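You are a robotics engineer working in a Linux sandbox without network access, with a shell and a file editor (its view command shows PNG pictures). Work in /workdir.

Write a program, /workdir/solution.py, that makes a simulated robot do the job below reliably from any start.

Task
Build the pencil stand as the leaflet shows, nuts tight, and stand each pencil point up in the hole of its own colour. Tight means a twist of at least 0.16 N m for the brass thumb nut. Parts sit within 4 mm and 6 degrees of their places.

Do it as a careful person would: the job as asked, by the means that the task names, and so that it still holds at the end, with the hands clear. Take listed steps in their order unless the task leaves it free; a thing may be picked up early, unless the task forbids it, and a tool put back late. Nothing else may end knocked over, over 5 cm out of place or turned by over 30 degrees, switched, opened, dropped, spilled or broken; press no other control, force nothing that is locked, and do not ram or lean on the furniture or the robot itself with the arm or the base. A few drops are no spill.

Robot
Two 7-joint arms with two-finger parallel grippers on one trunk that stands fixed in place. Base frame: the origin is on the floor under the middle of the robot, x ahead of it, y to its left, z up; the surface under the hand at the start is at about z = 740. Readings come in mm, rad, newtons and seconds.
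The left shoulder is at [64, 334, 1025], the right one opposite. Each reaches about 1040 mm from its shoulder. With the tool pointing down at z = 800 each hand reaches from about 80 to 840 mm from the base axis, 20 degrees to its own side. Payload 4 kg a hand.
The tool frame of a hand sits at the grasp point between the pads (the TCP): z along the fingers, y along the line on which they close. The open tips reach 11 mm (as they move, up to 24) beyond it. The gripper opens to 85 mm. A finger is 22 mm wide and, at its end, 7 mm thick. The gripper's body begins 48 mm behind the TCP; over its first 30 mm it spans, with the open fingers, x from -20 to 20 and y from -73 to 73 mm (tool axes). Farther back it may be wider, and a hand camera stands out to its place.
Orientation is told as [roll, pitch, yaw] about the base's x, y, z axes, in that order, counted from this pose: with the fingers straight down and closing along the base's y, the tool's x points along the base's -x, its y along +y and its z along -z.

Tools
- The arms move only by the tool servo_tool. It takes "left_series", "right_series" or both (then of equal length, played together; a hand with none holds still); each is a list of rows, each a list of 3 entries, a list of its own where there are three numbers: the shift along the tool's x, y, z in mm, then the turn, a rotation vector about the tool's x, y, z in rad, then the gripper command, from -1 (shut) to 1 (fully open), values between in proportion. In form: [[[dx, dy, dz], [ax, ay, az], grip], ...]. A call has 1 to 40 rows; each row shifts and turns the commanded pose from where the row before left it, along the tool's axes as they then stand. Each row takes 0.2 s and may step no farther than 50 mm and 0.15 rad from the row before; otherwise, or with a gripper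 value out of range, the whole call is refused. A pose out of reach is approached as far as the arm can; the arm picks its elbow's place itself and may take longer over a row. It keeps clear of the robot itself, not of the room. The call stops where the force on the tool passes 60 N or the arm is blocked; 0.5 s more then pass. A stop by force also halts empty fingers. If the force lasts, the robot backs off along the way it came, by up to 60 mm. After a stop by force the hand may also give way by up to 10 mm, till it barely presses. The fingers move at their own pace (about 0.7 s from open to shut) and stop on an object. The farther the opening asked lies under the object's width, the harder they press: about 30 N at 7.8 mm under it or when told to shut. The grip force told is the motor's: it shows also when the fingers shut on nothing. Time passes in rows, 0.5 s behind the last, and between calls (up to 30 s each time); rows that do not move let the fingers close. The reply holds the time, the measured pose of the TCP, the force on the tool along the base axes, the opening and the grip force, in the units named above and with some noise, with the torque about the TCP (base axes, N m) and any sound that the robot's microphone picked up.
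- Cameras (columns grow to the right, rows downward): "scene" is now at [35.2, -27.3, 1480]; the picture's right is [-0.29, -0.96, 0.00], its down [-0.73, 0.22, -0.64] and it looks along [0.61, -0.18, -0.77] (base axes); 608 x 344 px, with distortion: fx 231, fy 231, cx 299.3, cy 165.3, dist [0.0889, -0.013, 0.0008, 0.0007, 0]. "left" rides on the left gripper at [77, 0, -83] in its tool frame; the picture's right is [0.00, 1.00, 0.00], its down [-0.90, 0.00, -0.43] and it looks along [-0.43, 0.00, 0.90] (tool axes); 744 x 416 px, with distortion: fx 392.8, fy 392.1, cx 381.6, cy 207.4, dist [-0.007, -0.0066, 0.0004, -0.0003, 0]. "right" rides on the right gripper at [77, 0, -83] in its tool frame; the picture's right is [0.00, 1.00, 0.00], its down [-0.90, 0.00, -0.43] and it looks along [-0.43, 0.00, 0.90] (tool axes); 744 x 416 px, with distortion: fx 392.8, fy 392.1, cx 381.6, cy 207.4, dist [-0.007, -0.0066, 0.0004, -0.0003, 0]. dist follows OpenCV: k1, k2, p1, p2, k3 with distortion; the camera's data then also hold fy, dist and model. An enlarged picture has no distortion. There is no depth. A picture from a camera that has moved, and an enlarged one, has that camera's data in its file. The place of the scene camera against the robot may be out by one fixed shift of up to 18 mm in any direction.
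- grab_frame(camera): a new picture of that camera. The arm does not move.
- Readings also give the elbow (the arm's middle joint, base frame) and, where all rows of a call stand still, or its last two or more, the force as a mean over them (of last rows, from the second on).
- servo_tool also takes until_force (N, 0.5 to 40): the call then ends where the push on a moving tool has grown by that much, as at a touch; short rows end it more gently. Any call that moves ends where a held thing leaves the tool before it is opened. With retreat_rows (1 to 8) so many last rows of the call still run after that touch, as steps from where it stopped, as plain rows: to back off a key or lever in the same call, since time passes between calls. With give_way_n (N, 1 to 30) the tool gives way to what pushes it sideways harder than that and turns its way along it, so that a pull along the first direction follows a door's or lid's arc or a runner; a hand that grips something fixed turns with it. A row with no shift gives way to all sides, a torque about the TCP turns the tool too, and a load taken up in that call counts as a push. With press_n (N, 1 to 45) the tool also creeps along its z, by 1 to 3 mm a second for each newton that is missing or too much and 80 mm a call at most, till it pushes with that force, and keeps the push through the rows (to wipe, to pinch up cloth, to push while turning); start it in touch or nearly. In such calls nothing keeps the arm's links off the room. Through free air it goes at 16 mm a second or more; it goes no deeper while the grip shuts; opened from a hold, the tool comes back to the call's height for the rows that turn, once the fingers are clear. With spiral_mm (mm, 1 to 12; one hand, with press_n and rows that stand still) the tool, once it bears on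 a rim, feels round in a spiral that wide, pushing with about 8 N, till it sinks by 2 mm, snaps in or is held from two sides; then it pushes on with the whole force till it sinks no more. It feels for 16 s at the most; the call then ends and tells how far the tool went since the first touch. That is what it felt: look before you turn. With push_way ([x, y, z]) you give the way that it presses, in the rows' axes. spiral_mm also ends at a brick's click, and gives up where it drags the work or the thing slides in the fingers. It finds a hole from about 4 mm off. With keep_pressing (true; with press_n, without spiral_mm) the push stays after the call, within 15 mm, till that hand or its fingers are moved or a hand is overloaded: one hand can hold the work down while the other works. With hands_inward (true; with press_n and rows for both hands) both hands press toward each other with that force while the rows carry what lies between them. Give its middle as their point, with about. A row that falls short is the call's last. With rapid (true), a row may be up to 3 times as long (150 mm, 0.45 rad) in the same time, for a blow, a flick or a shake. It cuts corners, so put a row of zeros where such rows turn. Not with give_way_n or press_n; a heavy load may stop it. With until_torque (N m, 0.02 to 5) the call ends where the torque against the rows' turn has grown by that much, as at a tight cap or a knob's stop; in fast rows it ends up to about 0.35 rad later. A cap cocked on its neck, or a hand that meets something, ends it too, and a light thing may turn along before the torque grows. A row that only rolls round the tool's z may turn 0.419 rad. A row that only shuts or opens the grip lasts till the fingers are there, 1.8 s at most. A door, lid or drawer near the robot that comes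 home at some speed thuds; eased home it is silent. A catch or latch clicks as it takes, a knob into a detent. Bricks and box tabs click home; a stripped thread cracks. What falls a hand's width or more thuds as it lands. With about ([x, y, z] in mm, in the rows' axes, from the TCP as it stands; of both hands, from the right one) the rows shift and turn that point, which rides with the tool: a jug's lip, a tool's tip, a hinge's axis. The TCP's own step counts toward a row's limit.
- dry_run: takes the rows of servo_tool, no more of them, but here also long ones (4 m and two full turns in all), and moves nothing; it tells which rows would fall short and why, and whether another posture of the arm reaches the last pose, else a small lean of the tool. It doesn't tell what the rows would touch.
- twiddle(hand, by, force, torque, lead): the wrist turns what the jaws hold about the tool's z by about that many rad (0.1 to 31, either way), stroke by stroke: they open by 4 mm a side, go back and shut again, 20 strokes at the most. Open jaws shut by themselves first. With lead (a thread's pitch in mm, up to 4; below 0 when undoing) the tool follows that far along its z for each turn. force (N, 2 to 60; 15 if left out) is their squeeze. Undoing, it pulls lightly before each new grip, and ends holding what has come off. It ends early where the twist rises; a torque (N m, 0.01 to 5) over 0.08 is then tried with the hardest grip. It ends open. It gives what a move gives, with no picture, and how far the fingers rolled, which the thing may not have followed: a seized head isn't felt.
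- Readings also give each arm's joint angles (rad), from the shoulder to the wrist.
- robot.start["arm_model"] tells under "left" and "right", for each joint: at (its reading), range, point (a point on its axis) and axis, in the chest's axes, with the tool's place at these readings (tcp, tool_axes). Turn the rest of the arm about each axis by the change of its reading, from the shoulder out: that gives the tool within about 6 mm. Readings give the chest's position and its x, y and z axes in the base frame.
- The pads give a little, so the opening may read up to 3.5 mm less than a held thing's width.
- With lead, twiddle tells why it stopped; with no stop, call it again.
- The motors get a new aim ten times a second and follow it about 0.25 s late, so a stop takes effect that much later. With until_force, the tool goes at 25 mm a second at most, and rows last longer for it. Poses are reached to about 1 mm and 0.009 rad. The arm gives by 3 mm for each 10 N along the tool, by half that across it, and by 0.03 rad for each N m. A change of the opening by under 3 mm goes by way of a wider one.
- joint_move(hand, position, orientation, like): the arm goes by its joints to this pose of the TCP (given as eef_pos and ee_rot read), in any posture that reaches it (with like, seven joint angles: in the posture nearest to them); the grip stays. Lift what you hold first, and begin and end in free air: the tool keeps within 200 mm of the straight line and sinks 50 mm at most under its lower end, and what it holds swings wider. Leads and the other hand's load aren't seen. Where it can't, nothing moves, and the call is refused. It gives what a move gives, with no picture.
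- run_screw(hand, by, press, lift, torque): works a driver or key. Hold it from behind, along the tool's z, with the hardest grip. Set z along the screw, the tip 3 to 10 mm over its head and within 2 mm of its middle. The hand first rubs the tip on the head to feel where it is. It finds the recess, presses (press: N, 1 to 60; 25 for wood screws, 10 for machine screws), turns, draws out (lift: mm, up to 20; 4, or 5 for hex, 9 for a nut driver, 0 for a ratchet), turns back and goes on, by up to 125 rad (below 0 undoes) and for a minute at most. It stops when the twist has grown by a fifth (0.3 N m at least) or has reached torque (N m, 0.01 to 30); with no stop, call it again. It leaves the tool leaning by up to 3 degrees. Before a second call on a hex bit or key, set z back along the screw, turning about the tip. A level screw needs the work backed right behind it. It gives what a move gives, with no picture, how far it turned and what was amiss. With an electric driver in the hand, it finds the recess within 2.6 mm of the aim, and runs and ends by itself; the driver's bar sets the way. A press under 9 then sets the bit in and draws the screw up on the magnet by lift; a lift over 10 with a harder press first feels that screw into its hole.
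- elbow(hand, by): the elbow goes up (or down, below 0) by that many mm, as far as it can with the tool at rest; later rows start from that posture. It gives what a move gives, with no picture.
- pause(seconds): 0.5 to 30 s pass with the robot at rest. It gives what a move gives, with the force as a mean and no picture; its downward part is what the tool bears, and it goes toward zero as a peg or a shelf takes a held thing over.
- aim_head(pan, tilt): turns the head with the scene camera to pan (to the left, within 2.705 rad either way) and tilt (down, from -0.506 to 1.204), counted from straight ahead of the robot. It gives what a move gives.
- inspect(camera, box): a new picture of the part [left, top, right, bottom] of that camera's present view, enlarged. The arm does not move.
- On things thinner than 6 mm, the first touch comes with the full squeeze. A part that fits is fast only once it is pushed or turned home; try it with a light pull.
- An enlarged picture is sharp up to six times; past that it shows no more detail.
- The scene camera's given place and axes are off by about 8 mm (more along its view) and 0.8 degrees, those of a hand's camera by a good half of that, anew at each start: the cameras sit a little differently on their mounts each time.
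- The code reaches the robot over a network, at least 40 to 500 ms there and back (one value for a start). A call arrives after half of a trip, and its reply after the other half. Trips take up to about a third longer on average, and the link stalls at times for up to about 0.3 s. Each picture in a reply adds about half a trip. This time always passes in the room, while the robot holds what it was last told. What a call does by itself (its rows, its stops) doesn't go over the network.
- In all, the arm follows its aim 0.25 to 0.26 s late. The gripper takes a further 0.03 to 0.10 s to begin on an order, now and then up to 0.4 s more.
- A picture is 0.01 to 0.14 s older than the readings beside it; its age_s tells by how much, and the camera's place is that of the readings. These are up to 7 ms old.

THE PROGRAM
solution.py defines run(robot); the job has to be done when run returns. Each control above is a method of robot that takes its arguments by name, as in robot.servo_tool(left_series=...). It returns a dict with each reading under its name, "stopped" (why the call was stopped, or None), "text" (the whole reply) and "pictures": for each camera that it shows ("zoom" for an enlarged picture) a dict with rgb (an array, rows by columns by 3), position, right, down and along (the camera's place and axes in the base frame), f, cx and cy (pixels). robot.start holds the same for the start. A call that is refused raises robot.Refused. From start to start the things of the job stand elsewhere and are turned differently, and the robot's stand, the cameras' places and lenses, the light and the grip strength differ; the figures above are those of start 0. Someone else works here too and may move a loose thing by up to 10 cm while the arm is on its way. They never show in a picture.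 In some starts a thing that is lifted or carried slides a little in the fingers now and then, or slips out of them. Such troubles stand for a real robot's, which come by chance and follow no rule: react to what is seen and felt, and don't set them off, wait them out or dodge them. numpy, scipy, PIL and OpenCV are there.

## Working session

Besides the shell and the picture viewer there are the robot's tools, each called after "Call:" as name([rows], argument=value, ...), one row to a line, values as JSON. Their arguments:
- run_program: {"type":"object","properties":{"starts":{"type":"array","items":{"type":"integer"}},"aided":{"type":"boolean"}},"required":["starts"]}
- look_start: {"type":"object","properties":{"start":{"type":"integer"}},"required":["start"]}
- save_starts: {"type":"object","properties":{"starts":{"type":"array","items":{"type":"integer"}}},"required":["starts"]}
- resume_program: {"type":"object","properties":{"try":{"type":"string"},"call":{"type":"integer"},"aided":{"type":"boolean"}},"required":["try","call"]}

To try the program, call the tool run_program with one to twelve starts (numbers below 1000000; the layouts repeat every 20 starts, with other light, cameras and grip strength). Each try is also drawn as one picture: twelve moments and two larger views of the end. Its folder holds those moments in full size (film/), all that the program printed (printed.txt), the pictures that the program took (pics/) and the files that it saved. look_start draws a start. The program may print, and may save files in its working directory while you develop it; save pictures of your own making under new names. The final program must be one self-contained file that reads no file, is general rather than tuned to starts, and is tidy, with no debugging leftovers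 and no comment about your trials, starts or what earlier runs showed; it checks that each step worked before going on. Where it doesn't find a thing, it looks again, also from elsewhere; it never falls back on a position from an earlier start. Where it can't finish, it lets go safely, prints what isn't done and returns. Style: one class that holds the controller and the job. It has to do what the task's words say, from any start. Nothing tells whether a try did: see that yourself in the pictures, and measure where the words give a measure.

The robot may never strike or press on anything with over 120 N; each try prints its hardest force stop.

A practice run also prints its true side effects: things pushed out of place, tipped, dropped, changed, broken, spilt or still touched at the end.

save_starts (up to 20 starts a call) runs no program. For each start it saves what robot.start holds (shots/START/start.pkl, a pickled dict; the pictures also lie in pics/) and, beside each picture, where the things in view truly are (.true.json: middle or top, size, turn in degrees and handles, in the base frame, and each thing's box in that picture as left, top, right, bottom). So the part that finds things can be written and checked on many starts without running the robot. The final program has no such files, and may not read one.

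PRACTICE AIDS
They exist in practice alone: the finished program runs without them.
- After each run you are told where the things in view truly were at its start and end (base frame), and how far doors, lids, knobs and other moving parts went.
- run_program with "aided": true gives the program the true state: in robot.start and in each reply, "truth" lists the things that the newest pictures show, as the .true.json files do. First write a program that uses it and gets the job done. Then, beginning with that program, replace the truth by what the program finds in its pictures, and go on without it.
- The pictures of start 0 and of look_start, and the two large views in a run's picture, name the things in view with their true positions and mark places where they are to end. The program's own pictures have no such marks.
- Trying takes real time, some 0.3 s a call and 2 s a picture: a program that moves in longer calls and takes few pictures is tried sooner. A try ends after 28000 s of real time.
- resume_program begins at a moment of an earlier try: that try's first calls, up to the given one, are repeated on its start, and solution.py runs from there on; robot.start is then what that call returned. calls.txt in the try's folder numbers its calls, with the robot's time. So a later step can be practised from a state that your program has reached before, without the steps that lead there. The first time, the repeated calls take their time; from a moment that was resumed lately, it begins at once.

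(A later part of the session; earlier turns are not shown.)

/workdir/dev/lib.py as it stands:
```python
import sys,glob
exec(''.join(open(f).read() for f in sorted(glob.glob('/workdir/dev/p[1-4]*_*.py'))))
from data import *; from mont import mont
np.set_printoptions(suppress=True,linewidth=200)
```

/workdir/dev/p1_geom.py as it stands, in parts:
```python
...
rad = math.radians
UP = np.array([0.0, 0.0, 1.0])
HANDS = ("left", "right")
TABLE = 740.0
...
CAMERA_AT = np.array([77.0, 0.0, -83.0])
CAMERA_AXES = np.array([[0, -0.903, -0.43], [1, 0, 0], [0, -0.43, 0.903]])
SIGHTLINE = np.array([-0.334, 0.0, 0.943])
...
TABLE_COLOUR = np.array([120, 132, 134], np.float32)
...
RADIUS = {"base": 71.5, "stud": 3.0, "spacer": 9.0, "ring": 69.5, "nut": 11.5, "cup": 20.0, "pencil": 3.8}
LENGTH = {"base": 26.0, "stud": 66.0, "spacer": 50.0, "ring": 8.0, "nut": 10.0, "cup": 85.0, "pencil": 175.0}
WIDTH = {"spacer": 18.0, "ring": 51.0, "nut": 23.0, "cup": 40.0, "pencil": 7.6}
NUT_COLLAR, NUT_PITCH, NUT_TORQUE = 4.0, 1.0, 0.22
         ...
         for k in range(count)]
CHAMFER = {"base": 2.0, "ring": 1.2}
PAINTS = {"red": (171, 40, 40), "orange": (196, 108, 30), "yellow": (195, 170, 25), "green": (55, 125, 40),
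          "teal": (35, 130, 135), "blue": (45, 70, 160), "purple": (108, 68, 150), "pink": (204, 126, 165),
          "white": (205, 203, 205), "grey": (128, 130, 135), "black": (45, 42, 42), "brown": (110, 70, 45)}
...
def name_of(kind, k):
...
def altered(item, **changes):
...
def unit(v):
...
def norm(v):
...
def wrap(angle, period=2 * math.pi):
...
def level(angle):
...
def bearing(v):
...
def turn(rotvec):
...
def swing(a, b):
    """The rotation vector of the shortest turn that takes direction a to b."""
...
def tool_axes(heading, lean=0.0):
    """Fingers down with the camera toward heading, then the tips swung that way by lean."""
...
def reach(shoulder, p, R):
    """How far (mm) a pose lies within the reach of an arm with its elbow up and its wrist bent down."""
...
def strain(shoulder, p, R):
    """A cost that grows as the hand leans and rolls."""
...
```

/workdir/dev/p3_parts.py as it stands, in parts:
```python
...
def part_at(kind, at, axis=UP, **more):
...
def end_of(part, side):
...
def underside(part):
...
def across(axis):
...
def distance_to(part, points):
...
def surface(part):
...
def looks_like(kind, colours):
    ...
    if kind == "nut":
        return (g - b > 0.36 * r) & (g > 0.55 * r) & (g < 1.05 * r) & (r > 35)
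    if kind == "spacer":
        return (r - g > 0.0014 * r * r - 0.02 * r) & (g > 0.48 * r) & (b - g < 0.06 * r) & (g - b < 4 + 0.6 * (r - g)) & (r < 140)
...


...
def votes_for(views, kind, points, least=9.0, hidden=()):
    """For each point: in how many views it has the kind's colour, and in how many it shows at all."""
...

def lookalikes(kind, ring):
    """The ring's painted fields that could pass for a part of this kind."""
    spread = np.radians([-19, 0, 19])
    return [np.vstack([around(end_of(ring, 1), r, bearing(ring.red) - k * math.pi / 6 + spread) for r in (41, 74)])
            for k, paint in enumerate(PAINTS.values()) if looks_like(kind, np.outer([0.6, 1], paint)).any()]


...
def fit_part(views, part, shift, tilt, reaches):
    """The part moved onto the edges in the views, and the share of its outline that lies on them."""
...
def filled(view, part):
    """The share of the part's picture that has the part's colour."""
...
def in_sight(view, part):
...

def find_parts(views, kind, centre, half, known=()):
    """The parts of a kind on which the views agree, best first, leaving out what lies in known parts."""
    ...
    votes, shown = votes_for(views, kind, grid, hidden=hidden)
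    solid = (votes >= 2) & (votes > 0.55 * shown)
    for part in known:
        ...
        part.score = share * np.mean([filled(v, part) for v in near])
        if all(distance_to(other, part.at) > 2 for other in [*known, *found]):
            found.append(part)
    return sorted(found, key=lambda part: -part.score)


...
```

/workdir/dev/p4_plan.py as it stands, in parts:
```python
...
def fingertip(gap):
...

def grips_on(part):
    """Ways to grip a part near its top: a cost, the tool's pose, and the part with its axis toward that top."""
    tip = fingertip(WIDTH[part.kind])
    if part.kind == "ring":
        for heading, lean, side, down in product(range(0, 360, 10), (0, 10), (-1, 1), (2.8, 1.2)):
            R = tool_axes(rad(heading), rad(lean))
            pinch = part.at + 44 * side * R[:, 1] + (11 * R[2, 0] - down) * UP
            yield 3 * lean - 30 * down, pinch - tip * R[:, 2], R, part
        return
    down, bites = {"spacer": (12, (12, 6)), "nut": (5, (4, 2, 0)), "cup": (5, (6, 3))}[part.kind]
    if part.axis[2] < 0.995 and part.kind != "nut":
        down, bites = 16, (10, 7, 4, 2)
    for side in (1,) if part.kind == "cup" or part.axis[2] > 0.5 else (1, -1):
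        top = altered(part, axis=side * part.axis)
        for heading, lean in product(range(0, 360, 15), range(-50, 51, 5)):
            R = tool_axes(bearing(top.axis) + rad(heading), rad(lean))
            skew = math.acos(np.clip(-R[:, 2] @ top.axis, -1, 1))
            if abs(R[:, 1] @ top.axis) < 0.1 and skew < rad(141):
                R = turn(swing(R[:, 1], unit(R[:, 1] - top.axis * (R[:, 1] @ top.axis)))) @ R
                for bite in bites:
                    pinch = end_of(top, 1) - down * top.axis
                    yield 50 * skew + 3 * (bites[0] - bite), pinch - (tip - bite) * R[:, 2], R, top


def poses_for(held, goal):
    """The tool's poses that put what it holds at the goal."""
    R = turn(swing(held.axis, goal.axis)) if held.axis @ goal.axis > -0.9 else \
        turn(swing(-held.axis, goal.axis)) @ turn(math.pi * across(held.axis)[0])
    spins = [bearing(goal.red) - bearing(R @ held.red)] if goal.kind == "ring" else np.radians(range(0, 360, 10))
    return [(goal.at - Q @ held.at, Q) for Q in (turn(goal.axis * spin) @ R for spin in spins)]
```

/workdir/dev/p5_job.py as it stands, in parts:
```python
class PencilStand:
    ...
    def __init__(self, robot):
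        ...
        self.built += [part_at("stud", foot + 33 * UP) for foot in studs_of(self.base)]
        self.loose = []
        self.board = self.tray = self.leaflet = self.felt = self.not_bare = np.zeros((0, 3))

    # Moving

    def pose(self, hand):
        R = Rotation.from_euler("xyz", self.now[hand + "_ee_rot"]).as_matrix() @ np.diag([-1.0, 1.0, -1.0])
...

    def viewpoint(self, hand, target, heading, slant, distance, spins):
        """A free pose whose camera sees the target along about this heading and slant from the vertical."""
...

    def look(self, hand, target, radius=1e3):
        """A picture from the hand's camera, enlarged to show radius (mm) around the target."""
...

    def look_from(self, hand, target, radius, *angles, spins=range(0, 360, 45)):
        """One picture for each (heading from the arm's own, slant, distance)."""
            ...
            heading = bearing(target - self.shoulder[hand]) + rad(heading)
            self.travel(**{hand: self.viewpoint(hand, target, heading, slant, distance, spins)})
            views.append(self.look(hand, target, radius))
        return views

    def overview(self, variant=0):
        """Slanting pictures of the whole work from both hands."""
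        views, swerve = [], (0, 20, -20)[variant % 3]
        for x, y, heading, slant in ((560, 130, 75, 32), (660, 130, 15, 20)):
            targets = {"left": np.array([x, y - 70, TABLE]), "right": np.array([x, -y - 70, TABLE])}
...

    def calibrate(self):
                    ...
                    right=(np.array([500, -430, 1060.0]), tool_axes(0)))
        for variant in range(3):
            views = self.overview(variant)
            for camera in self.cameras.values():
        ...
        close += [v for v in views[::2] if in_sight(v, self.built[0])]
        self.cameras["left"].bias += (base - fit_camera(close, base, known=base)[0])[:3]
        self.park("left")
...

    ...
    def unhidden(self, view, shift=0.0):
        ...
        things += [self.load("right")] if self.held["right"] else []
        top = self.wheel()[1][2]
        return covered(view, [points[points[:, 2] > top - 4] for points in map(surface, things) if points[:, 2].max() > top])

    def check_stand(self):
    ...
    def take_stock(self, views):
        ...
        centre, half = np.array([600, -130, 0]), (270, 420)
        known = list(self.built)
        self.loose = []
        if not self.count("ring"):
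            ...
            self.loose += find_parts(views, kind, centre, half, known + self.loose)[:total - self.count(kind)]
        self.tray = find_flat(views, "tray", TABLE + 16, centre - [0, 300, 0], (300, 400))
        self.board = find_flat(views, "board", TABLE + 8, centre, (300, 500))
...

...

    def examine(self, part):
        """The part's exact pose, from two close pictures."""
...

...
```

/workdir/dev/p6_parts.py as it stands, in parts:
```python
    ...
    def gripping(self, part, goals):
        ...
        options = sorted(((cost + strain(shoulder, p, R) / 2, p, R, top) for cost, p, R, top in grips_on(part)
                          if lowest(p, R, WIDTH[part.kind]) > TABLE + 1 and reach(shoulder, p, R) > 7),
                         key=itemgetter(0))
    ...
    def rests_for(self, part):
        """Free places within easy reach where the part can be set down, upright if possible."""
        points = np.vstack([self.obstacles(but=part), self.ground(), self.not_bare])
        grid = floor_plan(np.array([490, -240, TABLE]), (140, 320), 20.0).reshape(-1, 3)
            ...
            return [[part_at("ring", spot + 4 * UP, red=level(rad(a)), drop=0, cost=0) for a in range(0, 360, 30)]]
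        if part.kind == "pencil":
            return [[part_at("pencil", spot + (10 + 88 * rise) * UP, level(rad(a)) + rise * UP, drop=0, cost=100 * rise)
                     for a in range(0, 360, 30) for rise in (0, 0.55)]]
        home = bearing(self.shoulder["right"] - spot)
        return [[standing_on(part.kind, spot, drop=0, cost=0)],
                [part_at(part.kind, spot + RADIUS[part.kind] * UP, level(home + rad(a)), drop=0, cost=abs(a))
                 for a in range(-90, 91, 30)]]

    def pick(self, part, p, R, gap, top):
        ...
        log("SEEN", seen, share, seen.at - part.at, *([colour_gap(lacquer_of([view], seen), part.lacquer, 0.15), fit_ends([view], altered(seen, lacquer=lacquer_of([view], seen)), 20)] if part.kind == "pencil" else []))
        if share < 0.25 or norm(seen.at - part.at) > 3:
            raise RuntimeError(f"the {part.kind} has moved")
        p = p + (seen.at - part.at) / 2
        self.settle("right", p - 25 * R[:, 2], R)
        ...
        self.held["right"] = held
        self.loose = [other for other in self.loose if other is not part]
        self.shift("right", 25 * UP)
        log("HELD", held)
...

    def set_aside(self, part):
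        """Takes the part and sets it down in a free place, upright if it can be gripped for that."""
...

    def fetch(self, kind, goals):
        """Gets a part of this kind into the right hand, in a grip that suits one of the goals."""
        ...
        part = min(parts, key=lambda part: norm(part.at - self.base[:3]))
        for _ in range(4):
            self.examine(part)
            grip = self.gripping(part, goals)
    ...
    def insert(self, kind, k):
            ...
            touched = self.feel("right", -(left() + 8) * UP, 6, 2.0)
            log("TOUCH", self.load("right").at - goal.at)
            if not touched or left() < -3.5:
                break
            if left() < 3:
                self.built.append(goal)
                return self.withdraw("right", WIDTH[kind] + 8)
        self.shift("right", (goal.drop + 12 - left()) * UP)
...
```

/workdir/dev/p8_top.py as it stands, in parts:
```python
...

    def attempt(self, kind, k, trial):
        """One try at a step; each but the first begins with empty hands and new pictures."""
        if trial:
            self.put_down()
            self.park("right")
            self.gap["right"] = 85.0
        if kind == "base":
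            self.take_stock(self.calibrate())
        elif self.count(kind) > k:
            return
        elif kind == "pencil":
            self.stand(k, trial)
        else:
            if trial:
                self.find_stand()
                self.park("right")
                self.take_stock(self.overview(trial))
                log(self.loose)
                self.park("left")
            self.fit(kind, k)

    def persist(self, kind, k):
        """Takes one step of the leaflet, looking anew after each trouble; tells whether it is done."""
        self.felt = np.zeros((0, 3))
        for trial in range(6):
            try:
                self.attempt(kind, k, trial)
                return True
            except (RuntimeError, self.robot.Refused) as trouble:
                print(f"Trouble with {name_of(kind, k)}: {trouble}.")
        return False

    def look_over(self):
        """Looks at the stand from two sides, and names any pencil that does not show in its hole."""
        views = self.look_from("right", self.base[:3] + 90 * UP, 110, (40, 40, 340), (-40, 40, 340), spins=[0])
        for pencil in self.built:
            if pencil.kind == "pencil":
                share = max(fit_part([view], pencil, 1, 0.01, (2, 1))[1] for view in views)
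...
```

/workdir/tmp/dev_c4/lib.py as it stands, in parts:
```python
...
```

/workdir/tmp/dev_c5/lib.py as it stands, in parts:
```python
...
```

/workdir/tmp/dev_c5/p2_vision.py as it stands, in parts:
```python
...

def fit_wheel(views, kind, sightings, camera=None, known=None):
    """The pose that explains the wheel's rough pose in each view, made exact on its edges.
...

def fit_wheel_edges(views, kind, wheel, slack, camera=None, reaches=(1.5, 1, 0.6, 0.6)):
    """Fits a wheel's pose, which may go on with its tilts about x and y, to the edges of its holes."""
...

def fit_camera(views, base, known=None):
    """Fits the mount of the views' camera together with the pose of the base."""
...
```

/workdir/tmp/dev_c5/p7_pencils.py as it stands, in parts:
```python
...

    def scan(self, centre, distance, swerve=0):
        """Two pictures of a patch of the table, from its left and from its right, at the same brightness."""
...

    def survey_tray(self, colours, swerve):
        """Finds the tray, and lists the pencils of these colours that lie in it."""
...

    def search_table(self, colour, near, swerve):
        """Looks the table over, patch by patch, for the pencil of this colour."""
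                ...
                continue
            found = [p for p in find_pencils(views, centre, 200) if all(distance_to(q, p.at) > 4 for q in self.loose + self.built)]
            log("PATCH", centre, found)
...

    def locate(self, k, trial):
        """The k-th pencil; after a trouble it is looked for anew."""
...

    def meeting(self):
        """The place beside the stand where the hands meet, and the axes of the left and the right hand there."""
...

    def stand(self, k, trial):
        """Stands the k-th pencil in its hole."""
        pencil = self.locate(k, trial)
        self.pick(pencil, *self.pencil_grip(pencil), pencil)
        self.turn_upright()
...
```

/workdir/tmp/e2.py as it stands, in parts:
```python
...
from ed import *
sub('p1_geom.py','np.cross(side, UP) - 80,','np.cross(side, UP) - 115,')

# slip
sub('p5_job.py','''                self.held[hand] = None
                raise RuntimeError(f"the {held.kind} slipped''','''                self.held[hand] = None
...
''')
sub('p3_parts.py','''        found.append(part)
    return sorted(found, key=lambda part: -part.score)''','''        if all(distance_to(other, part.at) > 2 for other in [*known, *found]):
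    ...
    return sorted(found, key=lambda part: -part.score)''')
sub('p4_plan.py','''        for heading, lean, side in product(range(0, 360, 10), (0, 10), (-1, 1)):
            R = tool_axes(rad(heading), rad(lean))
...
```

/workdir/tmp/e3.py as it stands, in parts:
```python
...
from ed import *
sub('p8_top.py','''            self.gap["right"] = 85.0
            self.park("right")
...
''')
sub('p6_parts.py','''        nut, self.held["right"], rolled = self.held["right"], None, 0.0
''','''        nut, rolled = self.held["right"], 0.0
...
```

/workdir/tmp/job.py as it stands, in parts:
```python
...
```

```bash
cd /workdir; cat > tmp/t44.py <<'E'
import sys,time; sys.path.insert(0,'dev'); sys.path.insert(0,'tmp')
from lib import *
from t38 import examines
from t13 import views_of
from t43 import fit_ring
def behind(view, things, z):
    return covered(view, [points[points[:, 2] > z - 4] for points in map(surface, things) if points[:, 2].max() > z])
def collar_down(views, nut):
    evidence = 0.0; n=0
    for view, side in product(views, (-1, 1)):
        points, tangents = [flat[:, :2] @ across(nut.axis) for flat in circles(np.zeros(3), 7.0, 36)]
        points += end_of(nut, side) + side * NUT_COLLAR * nut.axis
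        free = distance_to(nut, points + np.arange(25)[:, None, None] * unit(eye(view) - nut.at)).min(0) > 0
        _, _, edges, visible = find_edges(view, points, tangents, 0.8, contrast)
        evidence += side * (0.5 * visible - edges) @ free; n+=(visible*free).sum()
    return evidence/max(n,1), n
for run in sorted(glob.glob('runs/020*'))+sorted(glob.glob('runs/018*')):
    ring=[p for p in state(run)['built'] if p.kind=='ring']
    out=[]
    for c,g,e in examines(run,'nut'):
        if e is None or e.at[2]>800: continue
        V=[behind(v,ring,e.at[2]+10) for v in views_of(run,c,240)]
        ev,n=collar_down(V,e); out.append('%d:%.0f/%.2f %.2f(%d)'%(c[0],e.at[2],e.axis[2],ev,n))
    print(run[-7:],*out)
for run in ('runs/020_start41','runs/020_start52'):
    c=[int(x) for x in re.findall(r"#(\d+) t=\S+ inspect \{'camera': 'right'",open(run+'/log.txt').read())][2:4]
    r=fit_ring(views_of(run,c,250),state(run)['base'][:3]); print(r[1],r[3])
E
python3 tmp/t44.py
```

```text
start41 94:751/0.97 0.03(43) 118:751/1.00 0.19(72) 142:750/1.00 0.13(72)
start42 94:758/1.00 0.10(72) 124:758/1.00 0.09(72) 146:750/1.00 0.07(72) 198:750/1.00 0.07(72) 220:750/1.00 0.10(72) 242:750/1.00 0.09(72) 264:750/1.00 0.10(72) 286:750/1.00 0.06(72) 308:750/1.00 0.05(72) 330:750/1.00 0.10(72)
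start45 169:759/1.00 0.21(72) 192:750/0.96 0.20(72) 229:758/1.00 0.16(72) 298:748/1.00 0.27(72)
start46 98:750/1.00 0.22(72) 141:759/1.00 0.24(72) 164:751/1.00 0.18(72) 194:750/1.00 0.16(72) 208:751/1.00 0.24(72)
start49 95:750/1.00 0.17(72) 125:750/1.00 0.15(72) 156:754/1.00 -0.36(72) 184:754/1.00 -0.34(72) 240:750/1.00 0.14(72)
start50 122:753/0.87 0.16(49) 136:749/1.00 0.17(72) 182:750/1.00 0.11(72) 205:750/1.00 0.12(72)
start51 104:758/0.99 0.21(72) 129:758/0.99 0.22(72) 159:759/1.00 0.15(72) 181:757/1.00 0.18(72)
start52 112:750/1.00 0.18(72) 136:758/1.00 0.09(72) 161:750/1.00 0.13(72)
start53 151:751/0.90 0.16(81) 165:749/1.00 0.14(72) 195:750/1.00 0.11(72)
start54 101:750/1.00 0.11(72) 133:746/1.00 -0.30(60) 207:750/1.00 0.11(72) 316:749/1.00 0.15(72) 346:751/1.00 0.17(36) 459:750/1.00 0.13(72)
start55 193:751/1.00 0.11(72) 209:750/1.00 0.16(72) 254:758/1.00 0.17(72) 278:751/1.00 0.02(72) 293:750/1.00 0.16(72)
start57 95:750/1.00 0.18(72) 117:758/1.00 0.09(72) 150:750/1.00 0.10(72) 165:750/1.00 0.14(72)
_start0 106:750/1.00 0.16(72) 126:750/1.00 0.20(72) 145:750/1.00 0.23(72) 166:758/1.00 0.10(72)
start21
start23 97:750/1.00 0.13(72) 116:750/1.00 0.13(72) 137:750/1.00 0.18(72)
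start24 102:750/1.00 0.13(72) 121:750/1.00 0.19(72) 144:750/1.00 0.17(72)
start27 134:754/0.92 -0.03(49) 150:750/1.00 0.23(72) 169:758/1.00 0.21(72) 191:750/1.00 0.12(72) 207:750/1.00 0.21(72)
start28 98:750/1.00 0.14(72) 119:750/1.00 0.21(72) 139:750/1.00 0.12(72)
start33 105:754/0.87 0.17(78) 121:750/1.00 0.15(72) 144:750/1.00 0.18(72)
start34
start35
start37
start38 107:750/1.00 0.16(72) 127:750/1.00 0.12(72) 147:750/1.00 0.13(72) 163:750/1.00 0.14(72) 184:750/1.00 0.14(72) 199:750/1.00 0.13(72)
start39 99:750/1.00 0.19(72) 120:750/1.00 0.23(72) 140:750/1.00 0.18(72)
0.12307045305317472 0.449322221624744
0.07659153187772841 0.4647090112694331
```

```bash
cd /workdir; cat > tmp/t45.py <<'E'
import sys,time; sys.path.insert(0,'dev'); sys.path.insert(0,'tmp')
from lib import *
from t38 import examines
from t13 import views_of
def behind(view, things, z):
    return covered(view, [points[points[:, 2] > z - 4] for points in map(surface, things) if points[:, 2].max() > z])
def rim_share(views, nut, hoops, div):
    total=n=0
    for view, (radius,height) in product(views, hoops):
        points, tangents = [flat[:, :2] @ across(nut.axis) for flat in circles(np.zeros(3), radius, 36)]
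        points += nut.at + height * nut.axis
        free = distance_to(nut, points + np.arange(25)[:, None, None] * unit(eye(view) - nut.at)).min(0) > 0
        _, _, edges, visible = find_edges(view, points, tangents, 0.8, lambda a,b: contrast(a,b)/div)
        total += edges @ free; n+=(visible*free).sum()
    return total/max(n,1)
R=[]
for run in sorted(glob.glob('runs/020*'))+sorted(glob.glob('runs/018*')):
    ring=[p for p in state(run)['built'] if p.kind=='ring']
    for c,g,e in examines(run,'nut'):
        if e is None or e.at[2]>800: continue
        V=[behind(v,ring,e.at[2]+10) for v in views_of(run,c,240)]
        row=[]
        for div in (1,2):
          for H in ([(7,-9),(3.3,-9),(3.3,5.1)],[(7,-9),(3.3,-9),(3.3,5.1),(11.3,5.1)],[(7,-9),(3.3,5.1)]):
            row.append(rim_share(V,e,H,div)-rim_share(V,altered(e,axis=-e.axis),H,div))
        R.append([(run[-2:],c[0]) in (('49',156),('49',184),('54',133))]+row)
R=np.array(R); print(R[R[:,0]==1].round(2)); print(np.sort(R[R[:,0]==0],0)[[0,1,2,40]].round(2))
E
python3 tmp/t45.py
```

```text
[[ 1.   -0.29 -0.1  -0.21 -0.35 -0.12 -0.22]
 [ 1.   -0.27 -0.09 -0.19 -0.31 -0.1  -0.21]
 [ 1.   -0.26 -0.1  -0.17 -0.36 -0.15 -0.19]]
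[[ 0.   -0.08  0.02 -0.17 -0.07  0.03 -0.14]
 [ 0.   -0.02  0.05  0.13 -0.04  0.03  0.14]
 [ 0.   -0.02  0.05  0.17  0.    0.05  0.15]
 [ 0.    0.67  0.56  0.64  0.71  0.58  0.63]]
```

```bash
cd /workdir; cat > tmp/t46.py <<'E'
exec(open('tmp/job.py').read())
job=job_of('runs/020_start41/state.pkl'); job.built=[p for p in job.built if p.kind!='pencil']; job.loose=[]
def fake(h,p,R):
    lens=job.lens[h]; ax=R@CAMERA_AXES
    return make_view(dict(rgb=np.zeros((416,744,3),np.uint8),position=p+R@CAMERA_AT,right=ax[:,0],down=ax[:,1],along=ax[:,2],f=392,cx=372,cy=208),plain_camera(),450)
def cover(poses,swerve=0):
    g=floor_plan(np.array([600,-130,750.]),(300,450),30.); n=0
    for x,y,heading,slant in poses:
        for h,side in zip(HANDS,(-1,1)):
            t=np.array([x,-side*y-70,TABLE]); p,R=job.viewpoint(h,t,rad(side*heading+swerve),slant,450,(0,45,-45))
            s=R@SIGHTLINE
            print(h,p.round(),'heading',round(math.degrees(bearing(s))),'slant',round(math.degrees(math.acos(-s[2]))),'eye',(p+R@CAMERA_AT).round())
            v=fake(h,p,R); n=n+shows(v,project(v,g))
    print('y:',g[::-1,0,1][[0,-1]])
    for j in range(g.shape[1]-1,-1,-1): print(int(g[0,j,0]),''.join(str(int(k)) for k in n[::-1,j]))
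import sys
cover(eval(sys.argv[1]),int(sys.argv[2]) if len(sys.argv)>2 else 0)
E
python3 tmp/t46.py "((560, 130, 75, 32), (660, 130, 15, 20))"; python3 tmp/t46.py "((430,130,100,25),(560, 130, 75, 32), (660, 130, 15, 20))"
```

```text
left [ 503.  274. 1010.] heading -75 slant 32 eye [ 498.  290. 1122.]
right [ 503. -414. 1010.] heading 75 slant 32 eye [ 498. -430. 1122.]
left [ 580.  114. 1075.] heading -15 slant 10 eye [ 585.   80. 1183.]
right [ 569. -168. 1075.] heading 0 slant 10 eye [ 582. -200. 1183.]
y: [ 320. -580.]
900 1112333333333332222111110000000
870 1123333333344333222211111000000
840 2233333333344333222221111110000
810 1223333333344433222222111110000
780 0122333333444433322222211100000
750 0112233333444443322222211100000
720 0012222222444443322222220000000
690 0111222222344444322222211000000
660 1111222223444444332222211100000
630 1122222223444444432222222110000
600 2222222234444444432222222221000
570 2222222334444444442222222221100
540 0222222234444444443222222211110
510 0122222233444444444222222211111
480 0122222233344444444222222211110
450 0012221123334444443222222111000
420 0011221223333444433322222110000
390 0011100223333344333211122100000
360 0000000223333334322211111000000
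330 0000001223333332222221110000000
300 0000002223333222222221100000000
left [ 462.  244. 1035.] heading -100 slant 25 eye [ 463.  247. 1148.]
right [ 462. -384. 1035.] heading 100 slant 25 eye [ 463. -387. 1148.]
left [ 503.  274. 1010.] heading -75 slant 32 eye [ 498.  290. 1122.]
right [ 503. -414. 1010.] heading 75 slant 32 eye [ 498. -430. 1122.]
left [ 580.  114. 1075.] heading -15 slant 10 eye [ 585.   80. 1183.]
right [ 569. -168. 1075.] heading 0 slant 10 eye [ 582. -200. 1183.]
y: [ 320. -580.]
900 1112333333333332222111110000000
870 1123333333344333222211111000000
840 2233333444456554333321111110000
810 1223344455566655444333111110000
780 0122344455666655544333211100000
750 0112244455666665544333211100000
720 0012233344666665544333220000000
690 0111233344566666544333211000000
660 1111223335666666553332211100000
630 1122223335666666653332222110000
600 2232223346666666653332223221000
570 2333333446666666663333333321100
540 0333333346666666664333333311110
510 0233333345666666665333333311111
480 0233333344566666655333333311110
450 0123332234556666654333333211000
420 0122332334555666644433333210000
390 1122211334555566544322233210000
360 1111111334555556533322222110000
330 0001112334555554433332220010000
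300 0000113334455444333332200000000
```

```bash
cd /workdir; cp solution.py tmp/solution_020.py; mkdir -p tmp/dev020; cp dev/p*.py tmp/dev020/; cat > tmp/e4.py <<'E'
import sys; sys.path.insert(0,'dev')
from ed import *
# vision
between('p2_vision.py','def fit_wheel(views','def fit_wheel_edges','')
between('p2_vision.py','def fit_camera',None,'''def fit_camera(views, base, known=False):
    """Fits the mount of the views' camera together with the base's pose; a known pose keeps its height and angle."""
    camera, first, slack = views[0].camera, base, [20.0, 20.0, 0.01, 0.003] if known else [20.0, 20.0, 5.0, 1.0]

    def misses(x):
        camera.mount = x[4:].copy()
        return np.concatenate([(project(v, holes_of(x)) - s).ravel() for v, s in zip(views, seen)]
                              + [(x[:4] - first) / slack, x[4:] / 3])

    for half in (25, 6):
        sightings = [find_wheel(v, "base", base[:3], half)[1] for v in views]
        first = first if known else sightings[0]
        seen = [project(v, holes_of(np.r_[s[:3], first[3] + wrap(s[3] - first[3], math.pi / 6)]))
                for v, s in zip(views, sightings)]
        rough = least_squares(misses, np.r_[first, camera.mount]).x
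        camera.mount = rough[4:]
        base, share = fit_wheel_edges(views, "base", rough[:4], slack, camera)
    return base, share
''')
sub('p3_parts.py','''        return (g - b > 0.36 * r) & (g > 0.55 * r) & (g < 1.05 * r) & (r > 35)
''','''        glare = (g > 185) & (g > 0.97 * r) & (g - b > 9)
        return glare | (g - b > 0.36 * r) & (g > 0.55 * r) & (g < 1.05 * r) & (r > 35)
''')
sub('p3_parts.py','''def lookalikes(kind, ring):
    """The ring's painted fields that could pass for a part of this kind."""
    spread = np.radians([-19, 0, 19])
    return [np.vstack([around(end_of(ring, 1), r, bearing(ring.red) - k * math.pi / 6 + spread) for r in (41, 74)])
            for k, paint in enumerate(PAINTS.values()) if looks_like(kind, np.outer([0.6, 1], paint)).any()]
''','''def lookalikes(kind, part):
    """What of a known part could pass for another of this kind: all of it, or some of the ring's painted fields."""
    if part.kind != "ring":
        return [surface(part) * 1.2 - part.at * 0.2] * (part.kind == kind)
    spread = np.radians([-19, 0, 19])
    return [np.vstack([around(end_of(part, 1), r, bearing(part.red) - k * math.pi / 6 + spread) for r in (41, 74)])
            for k, paint in enumerate(PAINTS.values()) if looks_like(kind, np.outer([0.6, 1], paint)).any()]


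def behind(view, things, z):
    """The view without those of the things that rise above the height z."""
    return covered(view, [points[points[:, 2] > z - 4] for points in map(surface, things) if points[:, 2].max() > z])
''')
between('p3_parts.py','def find_parts(','    solid = (votes','''def collar_down(views, nut):
    """The nut with its axis away from the face that shows the collar."""
    def support(axis):
        on_edge, shown = 0.0, 1.0
        for view, (radius, height) in product(views, ((7.0, -9.0), (3.3, -9.0), (3.3, 5.1))):
            points, tangents = [flat[:, :2] @ across(axis) for flat in circles(np.zeros(3), radius, 36)]
            points += nut.at + height * axis
            free = distance_to(nut, points + np.arange(25)[:, None, None] * unit(eye(view) - nut.at)).min(0) > 0
            *_, edges, visible = find_edges(view, points, tangents, 0.8, lambda a, b: contrast(a, b) / 2)
            on_edge, shown = on_edge + edges @ free, shown + np.sum(visible * free)
        return on_edge / shown + 0.05 * axis[2]

    return altered(nut, axis=max(nut.axis, -nut.axis, key=support))


def fit_ring(views, wheel):
    """The ring, level or not, whose painted fields lie as the views show them near the wheel's pose, with a score."""
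    fields = np.vstack([around(0, r, wheel[3] + np.radians(np.arange(10, -350, -10))) for r in (47, 66)])
    paints = np.tile(np.repeat(list(PAINTS.values()), 3, 0), (2, 1))
    random, mean = np.random.default_rng(0), np.r_[wheel[:3], 0, 0, 0]
    spread = np.diag([15, 15, 20, 0.25, 0.25, 0.1]) ** 2
    for _ in range(20):
        poses, cost = random.multivariate_normal(mean, spread, 1000), 0.0
        points = poses[:, None, :3] + fields @ Rotation.from_rotvec(-poses[:, 3:]).as_matrix()
        for view in views:
            pixels = project(view, points)
            gaps = np.minimum(colour_gap(sample(view.image, pixels) * view.camera.gain, paints), 0.6)
            cost += np.where(shows(view, pixels), gaps, 0.36).mean(1) / len(views)
        best = poses[cost.argsort()[:40]]
        mean, spread = best.mean(0), 0.3 * spread + np.cov(best.T)
    R = turn(mean[3:])
    ring, share = fit_part(views, part_at("ring", mean[:3] - 4 * R[:, 2], R[:, 2], red=R @ level(wheel[3])), 4, 0.1, (4, 2, 1, 0.6))
    return altered(ring, score=share * (cost.min() < 0.33))


def find_ring(views, centre, half):
    """The ring in a list, if the views show it within half (mm) of centre or above that."""
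    for rise in (0, 55):
        sightings = [(*find_wheel(view, "ring", centre + rise * UP, half), view) for view in views]
        for _, wheel, best in sorted(sightings, key=itemgetter(0))[:-3:-1]:
            ring = fit_ring([v for v in views if v is best or in_sight(v, part_at("ring", wheel))], wheel)
            if ring.score > 0.3:
                return [ring]
    return []


def find_parts(views, kind, centre, half, known=()):
    """The parts of a kind on which the views agree, best first, leaving out what lies in known parts."""
    if kind == "ring":
        return find_ring(views, np.r_[centre[:2], max(centre[2], TABLE + 24)], half)
    layers = np.arange(TABLE + 3, TABLE + 130, 5.0)
    grid = floor_plan(np.r_[centre[:2], 0], half, 5.0)[None] + layers[:, None, None, None] * UP
    votes, shown = votes_for(views, kind, grid, hidden=[patch for part in known for patch in lookalikes(kind, part)])
''')
sub('p3_parts.py','''        if all(distance_to(other, part.at) > 2 for other in [*known, *found]):
''','''        borne = underside(part) < TABLE + 40 or any(distance_to(other, part.at) < LENGTH[kind] for other in known)
        if borne and part.score > 0.1 and all(distance_to(other, part.at) > 2 for other in [*known, *found]):
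''')
# plan
between('p4_plan.py','def grips_on',None,'''def grips_on(part):
    """Ways to grip a part near its top: a cost, the tool's pose, and the part with its axis toward that top."""
    tip = fingertip(WIDTH[part.kind])
    if part.kind == "ring":
        for heading, lean, side, down in product(range(0, 360, 10), (0, 10), (-1, 1), (2.8, 1.2)):
            R = turn(swing(UP, part.axis)) @ tool_axes(rad(heading), rad(lean))
            pinch = part.at + 44 * side * R[:, 1] + (11 * math.sin(rad(lean)) - down) * part.axis
            yield 3 * lean - 30 * down, pinch - tip * R[:, 2], R, part
        return
    down, bites = {"spacer": (12, (12, 6)), "nut": (5, (4, 2, 0)), "cup": (5, (6, 3))}[part.kind]
    if part.axis[2] < 0.995 and part.kind != "nut":
        down, bites = 16, (10, 7, 4, 2)
    asides = (0, -4, 4, -8, 8) if part.kind == "nut" and part.axis[2] < 0.5 else (0,)
    for side in (1, -1) if part.kind == "spacer" and part.axis[2] < 0.5 else (1,):
        top = altered(part, axis=side * part.axis)
        for heading, lean in product(range(0, 360, 15), range(-60, 61, 5)):
            R = tool_axes(bearing(top.axis) + rad(heading), rad(lean))
            skew = math.acos(np.clip(-R[:, 2] @ top.axis, -1, 1))
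            if abs(R[:, 1] @ top.axis) < 0.1 and (skew < rad(141) or part.kind == "nut"):
                R = turn(swing(R[:, 1], unit(R[:, 1] - top.axis * (R[:, 1] @ top.axis)))) @ R
                for bite, aside in product(bites, asides):
                    cost = 50 * (skew if top.axis[2] > -0.5 else math.pi - skew) + 3 * (bites[0] - bite + abs(aside))
                    yield cost, end_of(top, 1) - down * top.axis + R @ [aside, 0, bite - tip], R, top


def poses_for(held, goal):
    """The tool's poses that put what it holds at the goal."""
    closing, side = unit([0, 1, 0] - held.axis[1] * held.axis), unit(np.cross(goal.axis, [1e-3, 0, 1]))
    R = np.c_[goal.axis, side, np.cross(goal.axis, side)] @ [held.axis, closing, np.cross(held.axis, closing)]
    spins = [bearing(goal.red) - bearing(R @ held.red)] if goal.kind == "ring" else np.radians(range(0, 360, 10))
    return [(goal.at - Q @ held.at, Q) for Q in (turn(goal.axis * spin) @ R for spin in spins)]
''')
# job
f='p5_job.py'
sub(f,'''        self.loose = []
        self.board =''','''        self.loose, self.ghosts = [], []
        self.board =''')
between(f,'    def viewpoint(','    def look(self','''    def viewpoint(self, hand, target, heading, slant, distance, spins, past=np.zeros((0, 3))):
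        """A free pose whose camera sees the target along about this heading and slant, past these points if it can."""
        options, shoulder = [], self.shoulder[hand]
        for h, s, d, spin in product(range(-90, 91, 15), (0, -10, 10), (0, 60, 130), spins):
            R = tool_axes(heading + rad(h), rad(slant + s + 19.5)) @ turn(SIGHTLINE * rad(spin))
            p = target - R @ (CAMERA_AT + (distance + d) * SIGHTLINE)
            if reach(shoulder, p, R) > 10:
                cost = abs(h) + 2 * abs(s) + 0.3 * d + 15 * abs(math.sin(rad(spin))) + strain(shoulder, p, R)
                hidden = np.any(np.linalg.norm(np.cross(past - target, R @ SIGHTLINE), axis=1) < 18)
                options.append((cost + 100 * hidden, p, R))
        points = self.obstacles()
        for _, p, R in sorted(options, key=itemgetter(0)):
            if self.room(hand, p, R, points) > 19:
                return p, R
        raise RuntimeError("no place to look from")

''')
sub(f,'''*angles, spins=range(0, 360, 45)):''','''*angles, spins=range(0, 360, 45), **more):''')
sub(f,'''slant, distance, spins)})
            views.append''','''slant, distance, spins, **more)})
            views.append''')
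sub(f,"((560, 130, 75, 32), (660, 130, 15, 20))","((430, 130, 100, 25), (560, 130, 75, 32), (660, 130, 15, 20))")
sub(f,"fit_camera(close, base, known=base)","fit_camera(close, base, known=True)")
sub(f,'''        top = self.wheel()[1][2]
        return covered(view, [points[points[:, 2] > top - 4] for points in map(surface, things) if points[:, 2].max() > top])
''','''        return behind(view, things, self.wheel()[1][2])
''')
between(f,'''        known = list(self.built)
''','        self.tray = find_flat','''        self.loose = []
        for kind, total in (("ring", 1), ("cup", 1), ("spacer", 3), ("nut", 3)):
            if self.count(kind) < total:
                found = find_parts(views, kind, centre, half, self.built + self.loose + self.ghosts)
                self.loose += found[:total - self.count(kind)]
''')
between(f,'    def examine(',None,'''    def forget(self, part):
        self.loose = [other for other in self.loose if other is not part]

    def examine(self, part):
        """Finds the loose part's exact pose in three close pictures."""
        kind, others = part.kind, [other for other in self.loose + self.built if other is not part]
        size, top = math.hypot(RADIUS[kind], LENGTH[kind] / 2), surface(part)[:, 2].max() + 6
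        points = self.obstacles(but=part)
        views = self.look_from("right", part.at, size + 20, (65, 40, 240), (0, 30, 240), (-65, 40, 240),
                               past=points[points[:, 2] > top])
        views = [behind(view, others, top) for view in views]
        guesses = sorted(find_parts(views, kind, part.at, size + 20, others), key=lambda other: norm(other.at - part.at))
        found, share = max((fit_part(views, guess, 3, 0.1, (3, 2, 1, 0.6)) for guess in guesses[:1] + [part]),
                           key=lambda fit: fit[1] + 0.1 * (fit[0].axis @ (guesses or [part])[0].axis > 0))
        if abs(found.axis[2]) > math.cos(rad(1.5 if kind == "ring" else 4)):
            found, share = fit_part(views, altered(found, axis=UP * np.sign(found.axis[2])), 2, 1e-4, (1, 0.6))
        if share < 0.4 or (not guesses if kind == "ring" else max(filled(view, found) for view in views) < 0.3):
            log("REFUTED", found, share, guesses, [filled(view, found) for view in views])
            self.forget(part)
            self.ghosts.append(part)
            raise RuntimeError(f"the {kind} is not where it was")
        found = collar_down(views, found) if kind == "nut" else found
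        log("EXAMINED", found, share, underside(found), [filled(view, found) for view in views])
        sink = min(underside(found) - self.floor() - np.array([0, 8]), key=abs)
        vars(part).update(vars(found), at=found.at - sink * UP * (abs(sink) < 3))

    def floor(self):
        return self.base[2] - LENGTH["base"]

    def scan(self, centre, distance, swerve):
        """Two pictures of a patch of the table, from its left and from its right, at the same brightness."""
        views, heading = [], np.clip(90 + (520 - centre[0]) / 4, 60, 130)
        for side in (1, -1):
            self.travel(right=self.viewpoint("right", centre - [15, 0, 0], rad(side * heading + swerve), 22, distance, [side * heading]))
            if self.gap["right"] < 85:
                self.grip("right", 85.0)
            views.append(self.look("right", centre))
            views[-1].image *= np.clip(TABLE_COLOUR.mean() / (table_colour(views[-1]) * views[-1].camera.gain).mean(), 0.75, 1.3)
        return views

    def patches(self, near, swerve):
        """The middles and pictures of patch after patch of the table, from near outward."""
        centres = [np.array([x, y, TABLE]) for x in (350, 550, 720) for y in (-620, -400, -180, 40, 250)]
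        for centre in sorted(centres, key=lambda centre: norm(centre - near)):
            try:
                yield centre, self.scan(centre, 440, swerve)
            except RuntimeError:
                self.park("right")

    def search(self, kind, near, swerve):
        """Looks the table over for a part of this kind, and lists it."""
        for centre, views in self.patches(near, swerve):
            for part in find_parts(views, kind, centre, 200, self.loose + self.built)[:2]:
                self.loose.append(part)
                with suppress(RuntimeError):
                    return self.examine(part)
                self.forget(part)
''')
f='p6_parts.py'
sub(f,"if lowest(p, R, WIDTH[part.kind]) > TABLE + 1 and reach","if lowest(p, R, WIDTH[part.kind]) > self.floor() + 0.5 and reach")
sub(f,'''upright if possible."""
        points''','''upright first, then lying, then upside down."""
        points''')
sub(f,'''                [part_at(part.kind, spot + RADIUS[part.kind] * UP, level(home + rad(a)), drop=0, cost=abs(a))
                 for a in range(-90, 91, 30)]]
''','''                [part_at(part.kind, spot + (RADIUS[part.kind] + 1) * UP, level(home + rad(a)), drop=0, cost=abs(a))
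                 for a in range(-90, 91, 30)],
                [part_at(part.kind, spot + LENGTH[part.kind] / 2 * UP, -UP, drop=0, cost=0)]]
''')
sub(f,'''        if share < 0.25 or norm(seen.at - part.at) > 3:
            raise RuntimeError(f"the {part.kind} has moved")
''','''        if part.kind == "pencil":
            seen.at -= part.axis * ((seen.at - part.at) @ part.axis)
        if share < 0.25 or norm(seen.at - part.at) > 3:
            if norm(part.at - self.doubted) > 2:
                self.doubted = part.at
                raise RuntimeError(f"the {part.kind} has moved")
            seen = top
''')
sub(f,'''        self.loose = [other for other in self.loose if other is not part]
        self.shift''','''        self.forget(part)
        self.shift''')
between(f,'    def set_aside(','    def fetch(','''    def set_aside(self, part, make_room=True):
        """Sets the part down in a free place and returns it there; if it is hemmed in, its neighbour goes instead."""
        for rests in self.rests_for(part):
            grip = self.gripping(part, rests)
            if grip:
                self.pick(part, *grip)
                return self.set_down(rests)
        neighbours = [other for other in self.loose if other is not part and distance_to(other, part.at) < 130]
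        if not (make_room and neighbours):
            raise RuntimeError(f"the {part.kind} cannot be gripped where it is")
        neighbour = min(neighbours, key=lambda other: distance_to(other, part.at + 50 * UP))
        self.examine(neighbour)
        self.set_aside(neighbour, make_room=False)
        return part

    def clear_base(self):
        """Sets aside the loose parts that lean over the base."""
        def in_the_way(part):
            points = surface(part) - self.base[:3]
            return np.any((np.hypot(*points.T[:2]) < RADIUS["base"] - 3) & (points[:, 2] > 0))

        for _ in range(5):
            part = next(filter(in_the_way, self.loose), None)
            if part is None:
                return
            self.examine(part)
            self.set_aside(part)
            self.find_stand()

''')
sub(f,'''        for _ in range(4):
            self.examine(part)''','''        for _ in range(6):
            self.examine(part)''')
sub(f,'''            if left() < 3:
''','''            if left() < (10 if kind != "ring" else 5.2 if width else 3):
''')
sub(f,'''            log("TOUCH", self.load("right").at - goal.at)
            p, R = self.aim["right"]
''','''            log("TOUCH", self.load("right").at - goal.at)
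            if self.load("right").at[2] < goal.at[2] + 3:
                self.shift("right", 20 * UP)
                raise RuntimeError("the nut's collar did not meet the stud")
            p, R = self.aim["right"]
''')
f='p7_pencils.py'
between(f,'    def scan(','    def survey_tray','')
between(f,'    def search_table(','            found = [p for p in find_pencils','''    def search_pencil(self, colour, near, swerve):
        """Looks the table over for the pencil of this colour."""
        for centre, views in self.patches(near, swerve):
''')
between(f,'    def locate(','    def meeting','''    def locate(self, k, anew, near, swerve):
        """The k-th pencil, as listed or looked for anew."""
        colours = list(PAINTS)[k:]
        self.loose = [part for part in self.loose if hasattr(part, "colour")]
        if anew or all(pencil.colour != colours[0] for pencil in self.loose):
            self.park("left")
            self.survey_tray(colours, swerve)
        return next((p for p in self.loose if p.colour == colours[0]), None) or self.search_pencil(colours[0], near, swerve)

''')
sub(f,'''    def stand(self, k, trial):
        """Stands the k-th pencil in its hole."""
        pencil = self.locate(k, trial)
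''','''    def stand(self, k, pencil):
        """Stands the pencil in the k-th hole."""
''')
f='p5_job.py'
sub(f,'''    def overview(self, variant=0):
        """Slanting pictures of the whole work from both hands."""
        views, swerve = [], (0, 20, -20)[variant % 3]
''','''    def overview(self, swerve):
        """Slanting pictures of the whole work from both hands."""
        views = []
''')
sub(f,'''        for variant in range(3):
            views = self.overview(variant)''','''        for swerve in SWERVES:
            views = self.overview(swerve)''')
sub(f,'''        self.loose, self.ghosts = [], []
''','''        self.loose, self.ghosts, self.doubted = [], [], np.zeros(3)
''')
sub('p1_geom.py','''CHAMFER =''','''SWERVES = (0, 20, -20)
CHAMFER =''')
f='p8_top.py'
between(f,'    def attempt(','    def look_over','''    def attempt(self, kind, k, trial):
        """One try at a step; each but the first begins with empty hands and new pictures."""
        near, swerve = self.pose("right")[0], SWERVES[max(trial - 1, 0) % 3]
        if trial:
            self.put_down()
            self.park("right")
            self.gap["right"] = 85.0
        if kind == "base":
            self.take_stock(self.calibrate())
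        elif self.count(kind) > k:
            return
        elif kind == "pencil":
            self.stand(k, self.locate(k, trial > 0, near, swerve))
        else:
            if trial:
                with suppress(RuntimeError):
                    self.find_stand()
                self.park("right")
                self.take_stock(self.overview(swerve))
                log(self.loose)
                self.park("left")
                if all(part.kind != kind for part in self.loose):
                    self.search(kind, near, swerve)
            self.fit(kind, k)

    def persist(self, kind, k):
        """Takes one step of the leaflet, looking anew after each trouble; tells whether it is done."""
        self.felt, self.ghosts = np.zeros((0, 3)), []
        for trial in range(8):
            try:
                self.attempt(kind, k, trial)
                return True
            except (RuntimeError, self.robot.Refused) as trouble:
                print(f"Trouble with {name_of(kind, k)}: {trouble}.")
        return False

''')
E
python3 tmp/e4.py && dev/build.sh full; grep -n "colour_gap" dev/p3*.py | head -3; python3 -c "import pyflakes" 
```

```text
dev/p3_parts.py:156:            colour_gap(outer, part.lacquer) - colour_gap(inner, part.lacquer))
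dev/p3_parts.py:221:            gaps = np.minimum(colour_gap(sample(view.image, pixels) * view.camera.gain, paints), 0.6)
dev/p3b_pencils.py:41:def colour_gap(a, b, brightness=0.4):Traceback (most recent call last):
  File "<string>", line 1, in <module>
    import pyflakes
ModuleNotFoundError: No module named 'pyflakes'
```

```bash
cd /workdir; cat > tmp/t47.py <<'E'
import sys,time; sys.path.insert(0,'dev'); sys.path.insert(0,'tmp')
from lib import *
from t13 import views_of
from t24 import overviews
def built_at(run,call):
    fs=sorted(glob.glob(run+'/state_*.pkl'),key=lambda f:int(f.split('_')[-1][:-4]))
    fs=[f for f in fs if int(f.split('_')[-1][:-4])<call] or fs[:1]
    return pickle.load(open(fs[-1],'rb'))['built']
for run in sorted(glob.glob('runs/020*'))[int(sys.argv[1])::2]:
    for calls in overviews(run)[:5]:
        B=built_at(run,calls[0]); V=views_of(run,calls,450); L=[]; t=time.time(); out=[]
        for kind, total in (("ring", 1), ("cup", 1), ("spacer", 3), ("nut", 3)):
            n=total-sum(p.kind==kind for p in B)
            if n>0:
                F=find_parts(V,kind,np.array([600,-130,0]),(270,420),B+L); L+=F[:n]
                out.append('%s%d:'%(kind[0],n)+' '.join('%d,%d,%d/%.2f'%(*f.at,f.score) for f in F))
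        print(run[-2:],calls[0],' | '.join(out),'%.0fs'%(time.time()-t),flush=True)
E
python3 tmp/t47.py 0 > tmp/o0.txt 2>&1 & python3 tmp/t47.py 1 > tmp/o1.txt 2>&1; wait; cat tmp/o0.txt tmp/o1.txt
```

```text
41 3 r1:588,160,763/0.60 | c1: | s3:471,-41,749/0.62 579,-69,773/0.58 548,0,774/0.57 797,-230,799/0.11 | n3:669,-84,752/0.66 468,-190,750/0.63 459,-84,751/0.57 6s
41 175 c1:432,79,781/0.57 0s
45 3 r1:596,158,763/0.56 | c1:489,-202,785/0.44 | s3:475,-90,766/0.55 618,-54,774/0.44 | n3:677,-51,757/0.52 736,-82,751/0.47 557,-8,757/0.35 5s
45 73 r1:597,159,764/0.40 | c1:484,-190,779/0.51 | s1:411,110,772/0.71 | n3:738,-81,750/0.52 678,-52,754/0.43 558,-8,752/0.33 5s
45 124 r1:602,-70,768/0.45 | c1:481,-182,740/0.53 | n3:738,-81,750/0.48 679,-49,757/0.26 558,-9,751/0.25 5s
45 222 c1:482,-183,741/0.49 | n2:558,-7,756/0.43 407,58,758/0.32 2s
45 269 c1:489,-201,782/0.48 | n1:406,58,754/0.33 1s
49 3 r1:577,150,762/0.60 | c1:711,-134,783/0.55 | s3:392,17,765/0.72 457,-161,765/0.65 540,-34,774/0.63 | n3:424,-207,750/0.66 455,-4,750/0.55 731,-40,749/0.50 5s
49 149 c1:711,-133,783/0.54 | n2:594,31,754/0.89 455,-3,749/0.52 2s
49 177 c1:711,-133,782/0.55 | n2:595,31,754/0.71 456,-3,750/0.61 2s
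49 233 c1:711,-133,782/0.58 | n2:455,-4,750/0.63 1s
49 257 c1:711,-133,783/0.54 | n2:403,-62,750/0.54 2s
51 3 r1:595,106,764/0.67 | c1:714,-181,783/0.49 | s3:698,-318,767/0.91 726,-274,766/0.79 403,-27,766/0.60 | n3:597,-111,757/0.68 646,-126,757/0.63 605,-38,755/0.52 6s
51 152 c1:714,-182,784/0.52 | n2:605,-38,758/0.68 641,-126,757/0.56 2s
53 3 r1:587,61,763/0.58 | c1:445,-166,780/0.56 | s3:720,-119,767/0.44 508,-346,759/0.43 562,-133,772/0.33 | n3:465,-43,749/0.42 648,-182,750/0.41 479,-234,728/0.28 5s
53 101 r1:587,60,763/0.54 | c1:442,-162,779/0.62 | s1:408,59,764/0.81 | n3:647,-180,751/0.35 465,-44,748/0.29 4s
53 230 c1:442,-162,780/0.63 | n1: 0s
53 248 c1: | n1:482,-248,748/0.39 1s
53 277 c1:445,-166,779/0.54 | n1:484,-247,749/0.49 1s
55 3 r1:588,160,763/0.68 | c1:656,-112,774/0.34 | s3:451,-18,763/0.54 456,-108,766/0.43 460,-182,766/0.41 | n3:706,169,748/0.78 661,8,756/0.53 722,-7,753/0.43 5s
55 52 r1:588,160,764/0.66 | c1: | s3:453,-107,764/0.86 457,-182,765/0.79 451,-17,764/0.58 | n3:706,168,748/0.85 661,7,756/0.60 721,-7,748/0.47 800,-293,791/0.25 5s
55 143 r1:595,-27,760/0.54 | c1: | n3:705,168,752/0.59 721,-7,758/0.35 662,10,756/0.16 4s
55 186 c1: | n3:705,168,748/0.84 661,7,756/0.54 721,-7,748/0.48 2s
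55 328 c1: 0s
42 3 r1:588,159,763/0.64 | c1:715,53,781/0.50 | s3:471,152,764/0.88 708,-119,764/0.65 751,-8,765/0.47 | n3:785,112,748/0.74 464,-278,749/0.66 659,-56,754/0.46 5s
42 117 c1:715,53,782/0.51 | n3:784,113,749/0.88 656,-56,757/0.75 1s
42 161 c1:715,53,781/0.54 | n2:784,113,748/0.78 1s
42 191 c1:714,54,782/0.54 | n2:785,112,748/0.69 465,-278,749/0.65 1s
42 235 c1:714,53,781/0.55 | n1:785,113,747/0.80 1s
46 3 r1:638,159,764/0.66 | c1:493,-33,783/0.50 | s3:785,-14,766/0.73 783,-274,768/0.58 484,28,766/0.38 | n3:762,124,747/0.77 604,-41,759/0.63 493,-182,749/0.62 5s
46 187 c1:493,-36,779/0.40 | n1:839,104,747/0.87 1s
50 3 r1:588,158,762/0.60 | c1:695,-229,782/0.54 | s3:724,58,764/0.99 433,-239,767/0.69 635,2,773/0.57 585,-355,762/0.10 | n3:708,-111,749/0.62 570,-84,753/0.59 443,-117,750/0.58 5s
50 39 r1:588,159,764/0.56 | c1:695,-229,782/0.66 | s3:722,59,766/0.78 432,-238,765/0.64 635,2,773/0.46 558,-353,792/0.15 603,-353,758/0.13 | n3:708,-112,749/0.69 570,-84,750/0.57 442,-115,746/0.48 5s
52 3 r1:587,159,764/0.61 | c1:694,-137,787/0.57 | s3:442,-33,766/0.74 521,-93,766/0.66 | n3:688,-200,751/0.74 621,-60,758/0.61 482,-21,750/0.55 5s
52 72 r1:587,159,764/0.53 | c1:696,-134,784/0.47 | s1:441,116,770/0.66 555,-372,789/0.16 | n3:687,-200,750/0.53 622,-62,751/0.43 482,-22,750/0.40 681,-212,772/0.16 5s
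54 3 r1:638,159,764/0.60 | c1:768,-177,782/0.54 | s3:633,-198,766/0.71 493,116,766/0.69 446,24,766/0.65 | n3:693,-251,750/0.59 504,-41,750/0.55 767,-4,749/0.53 5s
54 126 c1:767,-177,783/0.47 | n3:766,-3,749/0.59 694,-250,750/0.52 531,-68,746/0.44 2s
54 200 c1:769,-177,782/0.49 | n3:695,-252,746/0.55 767,-2,748/0.45 762,1,761/0.27 2s
54 309 c1:768,-176,782/0.53 | n3:448,18,750/0.53 767,-4,749/0.52 2s
54 339 c1:767,-177,783/0.49 | n3:766,-2,749/0.58 495,-88,755/0.25 537,-195,839/0.21 2s
57 3 r1:608,157,763/0.59 | c1:553,-53,791/0.41 | s3:433,-99,765/0.66 686,-205,765/0.56 732,-97,766/0.54 | n3:800,60,751/0.68 629,35,762/0.46 485,2,750/0.44 5s
```

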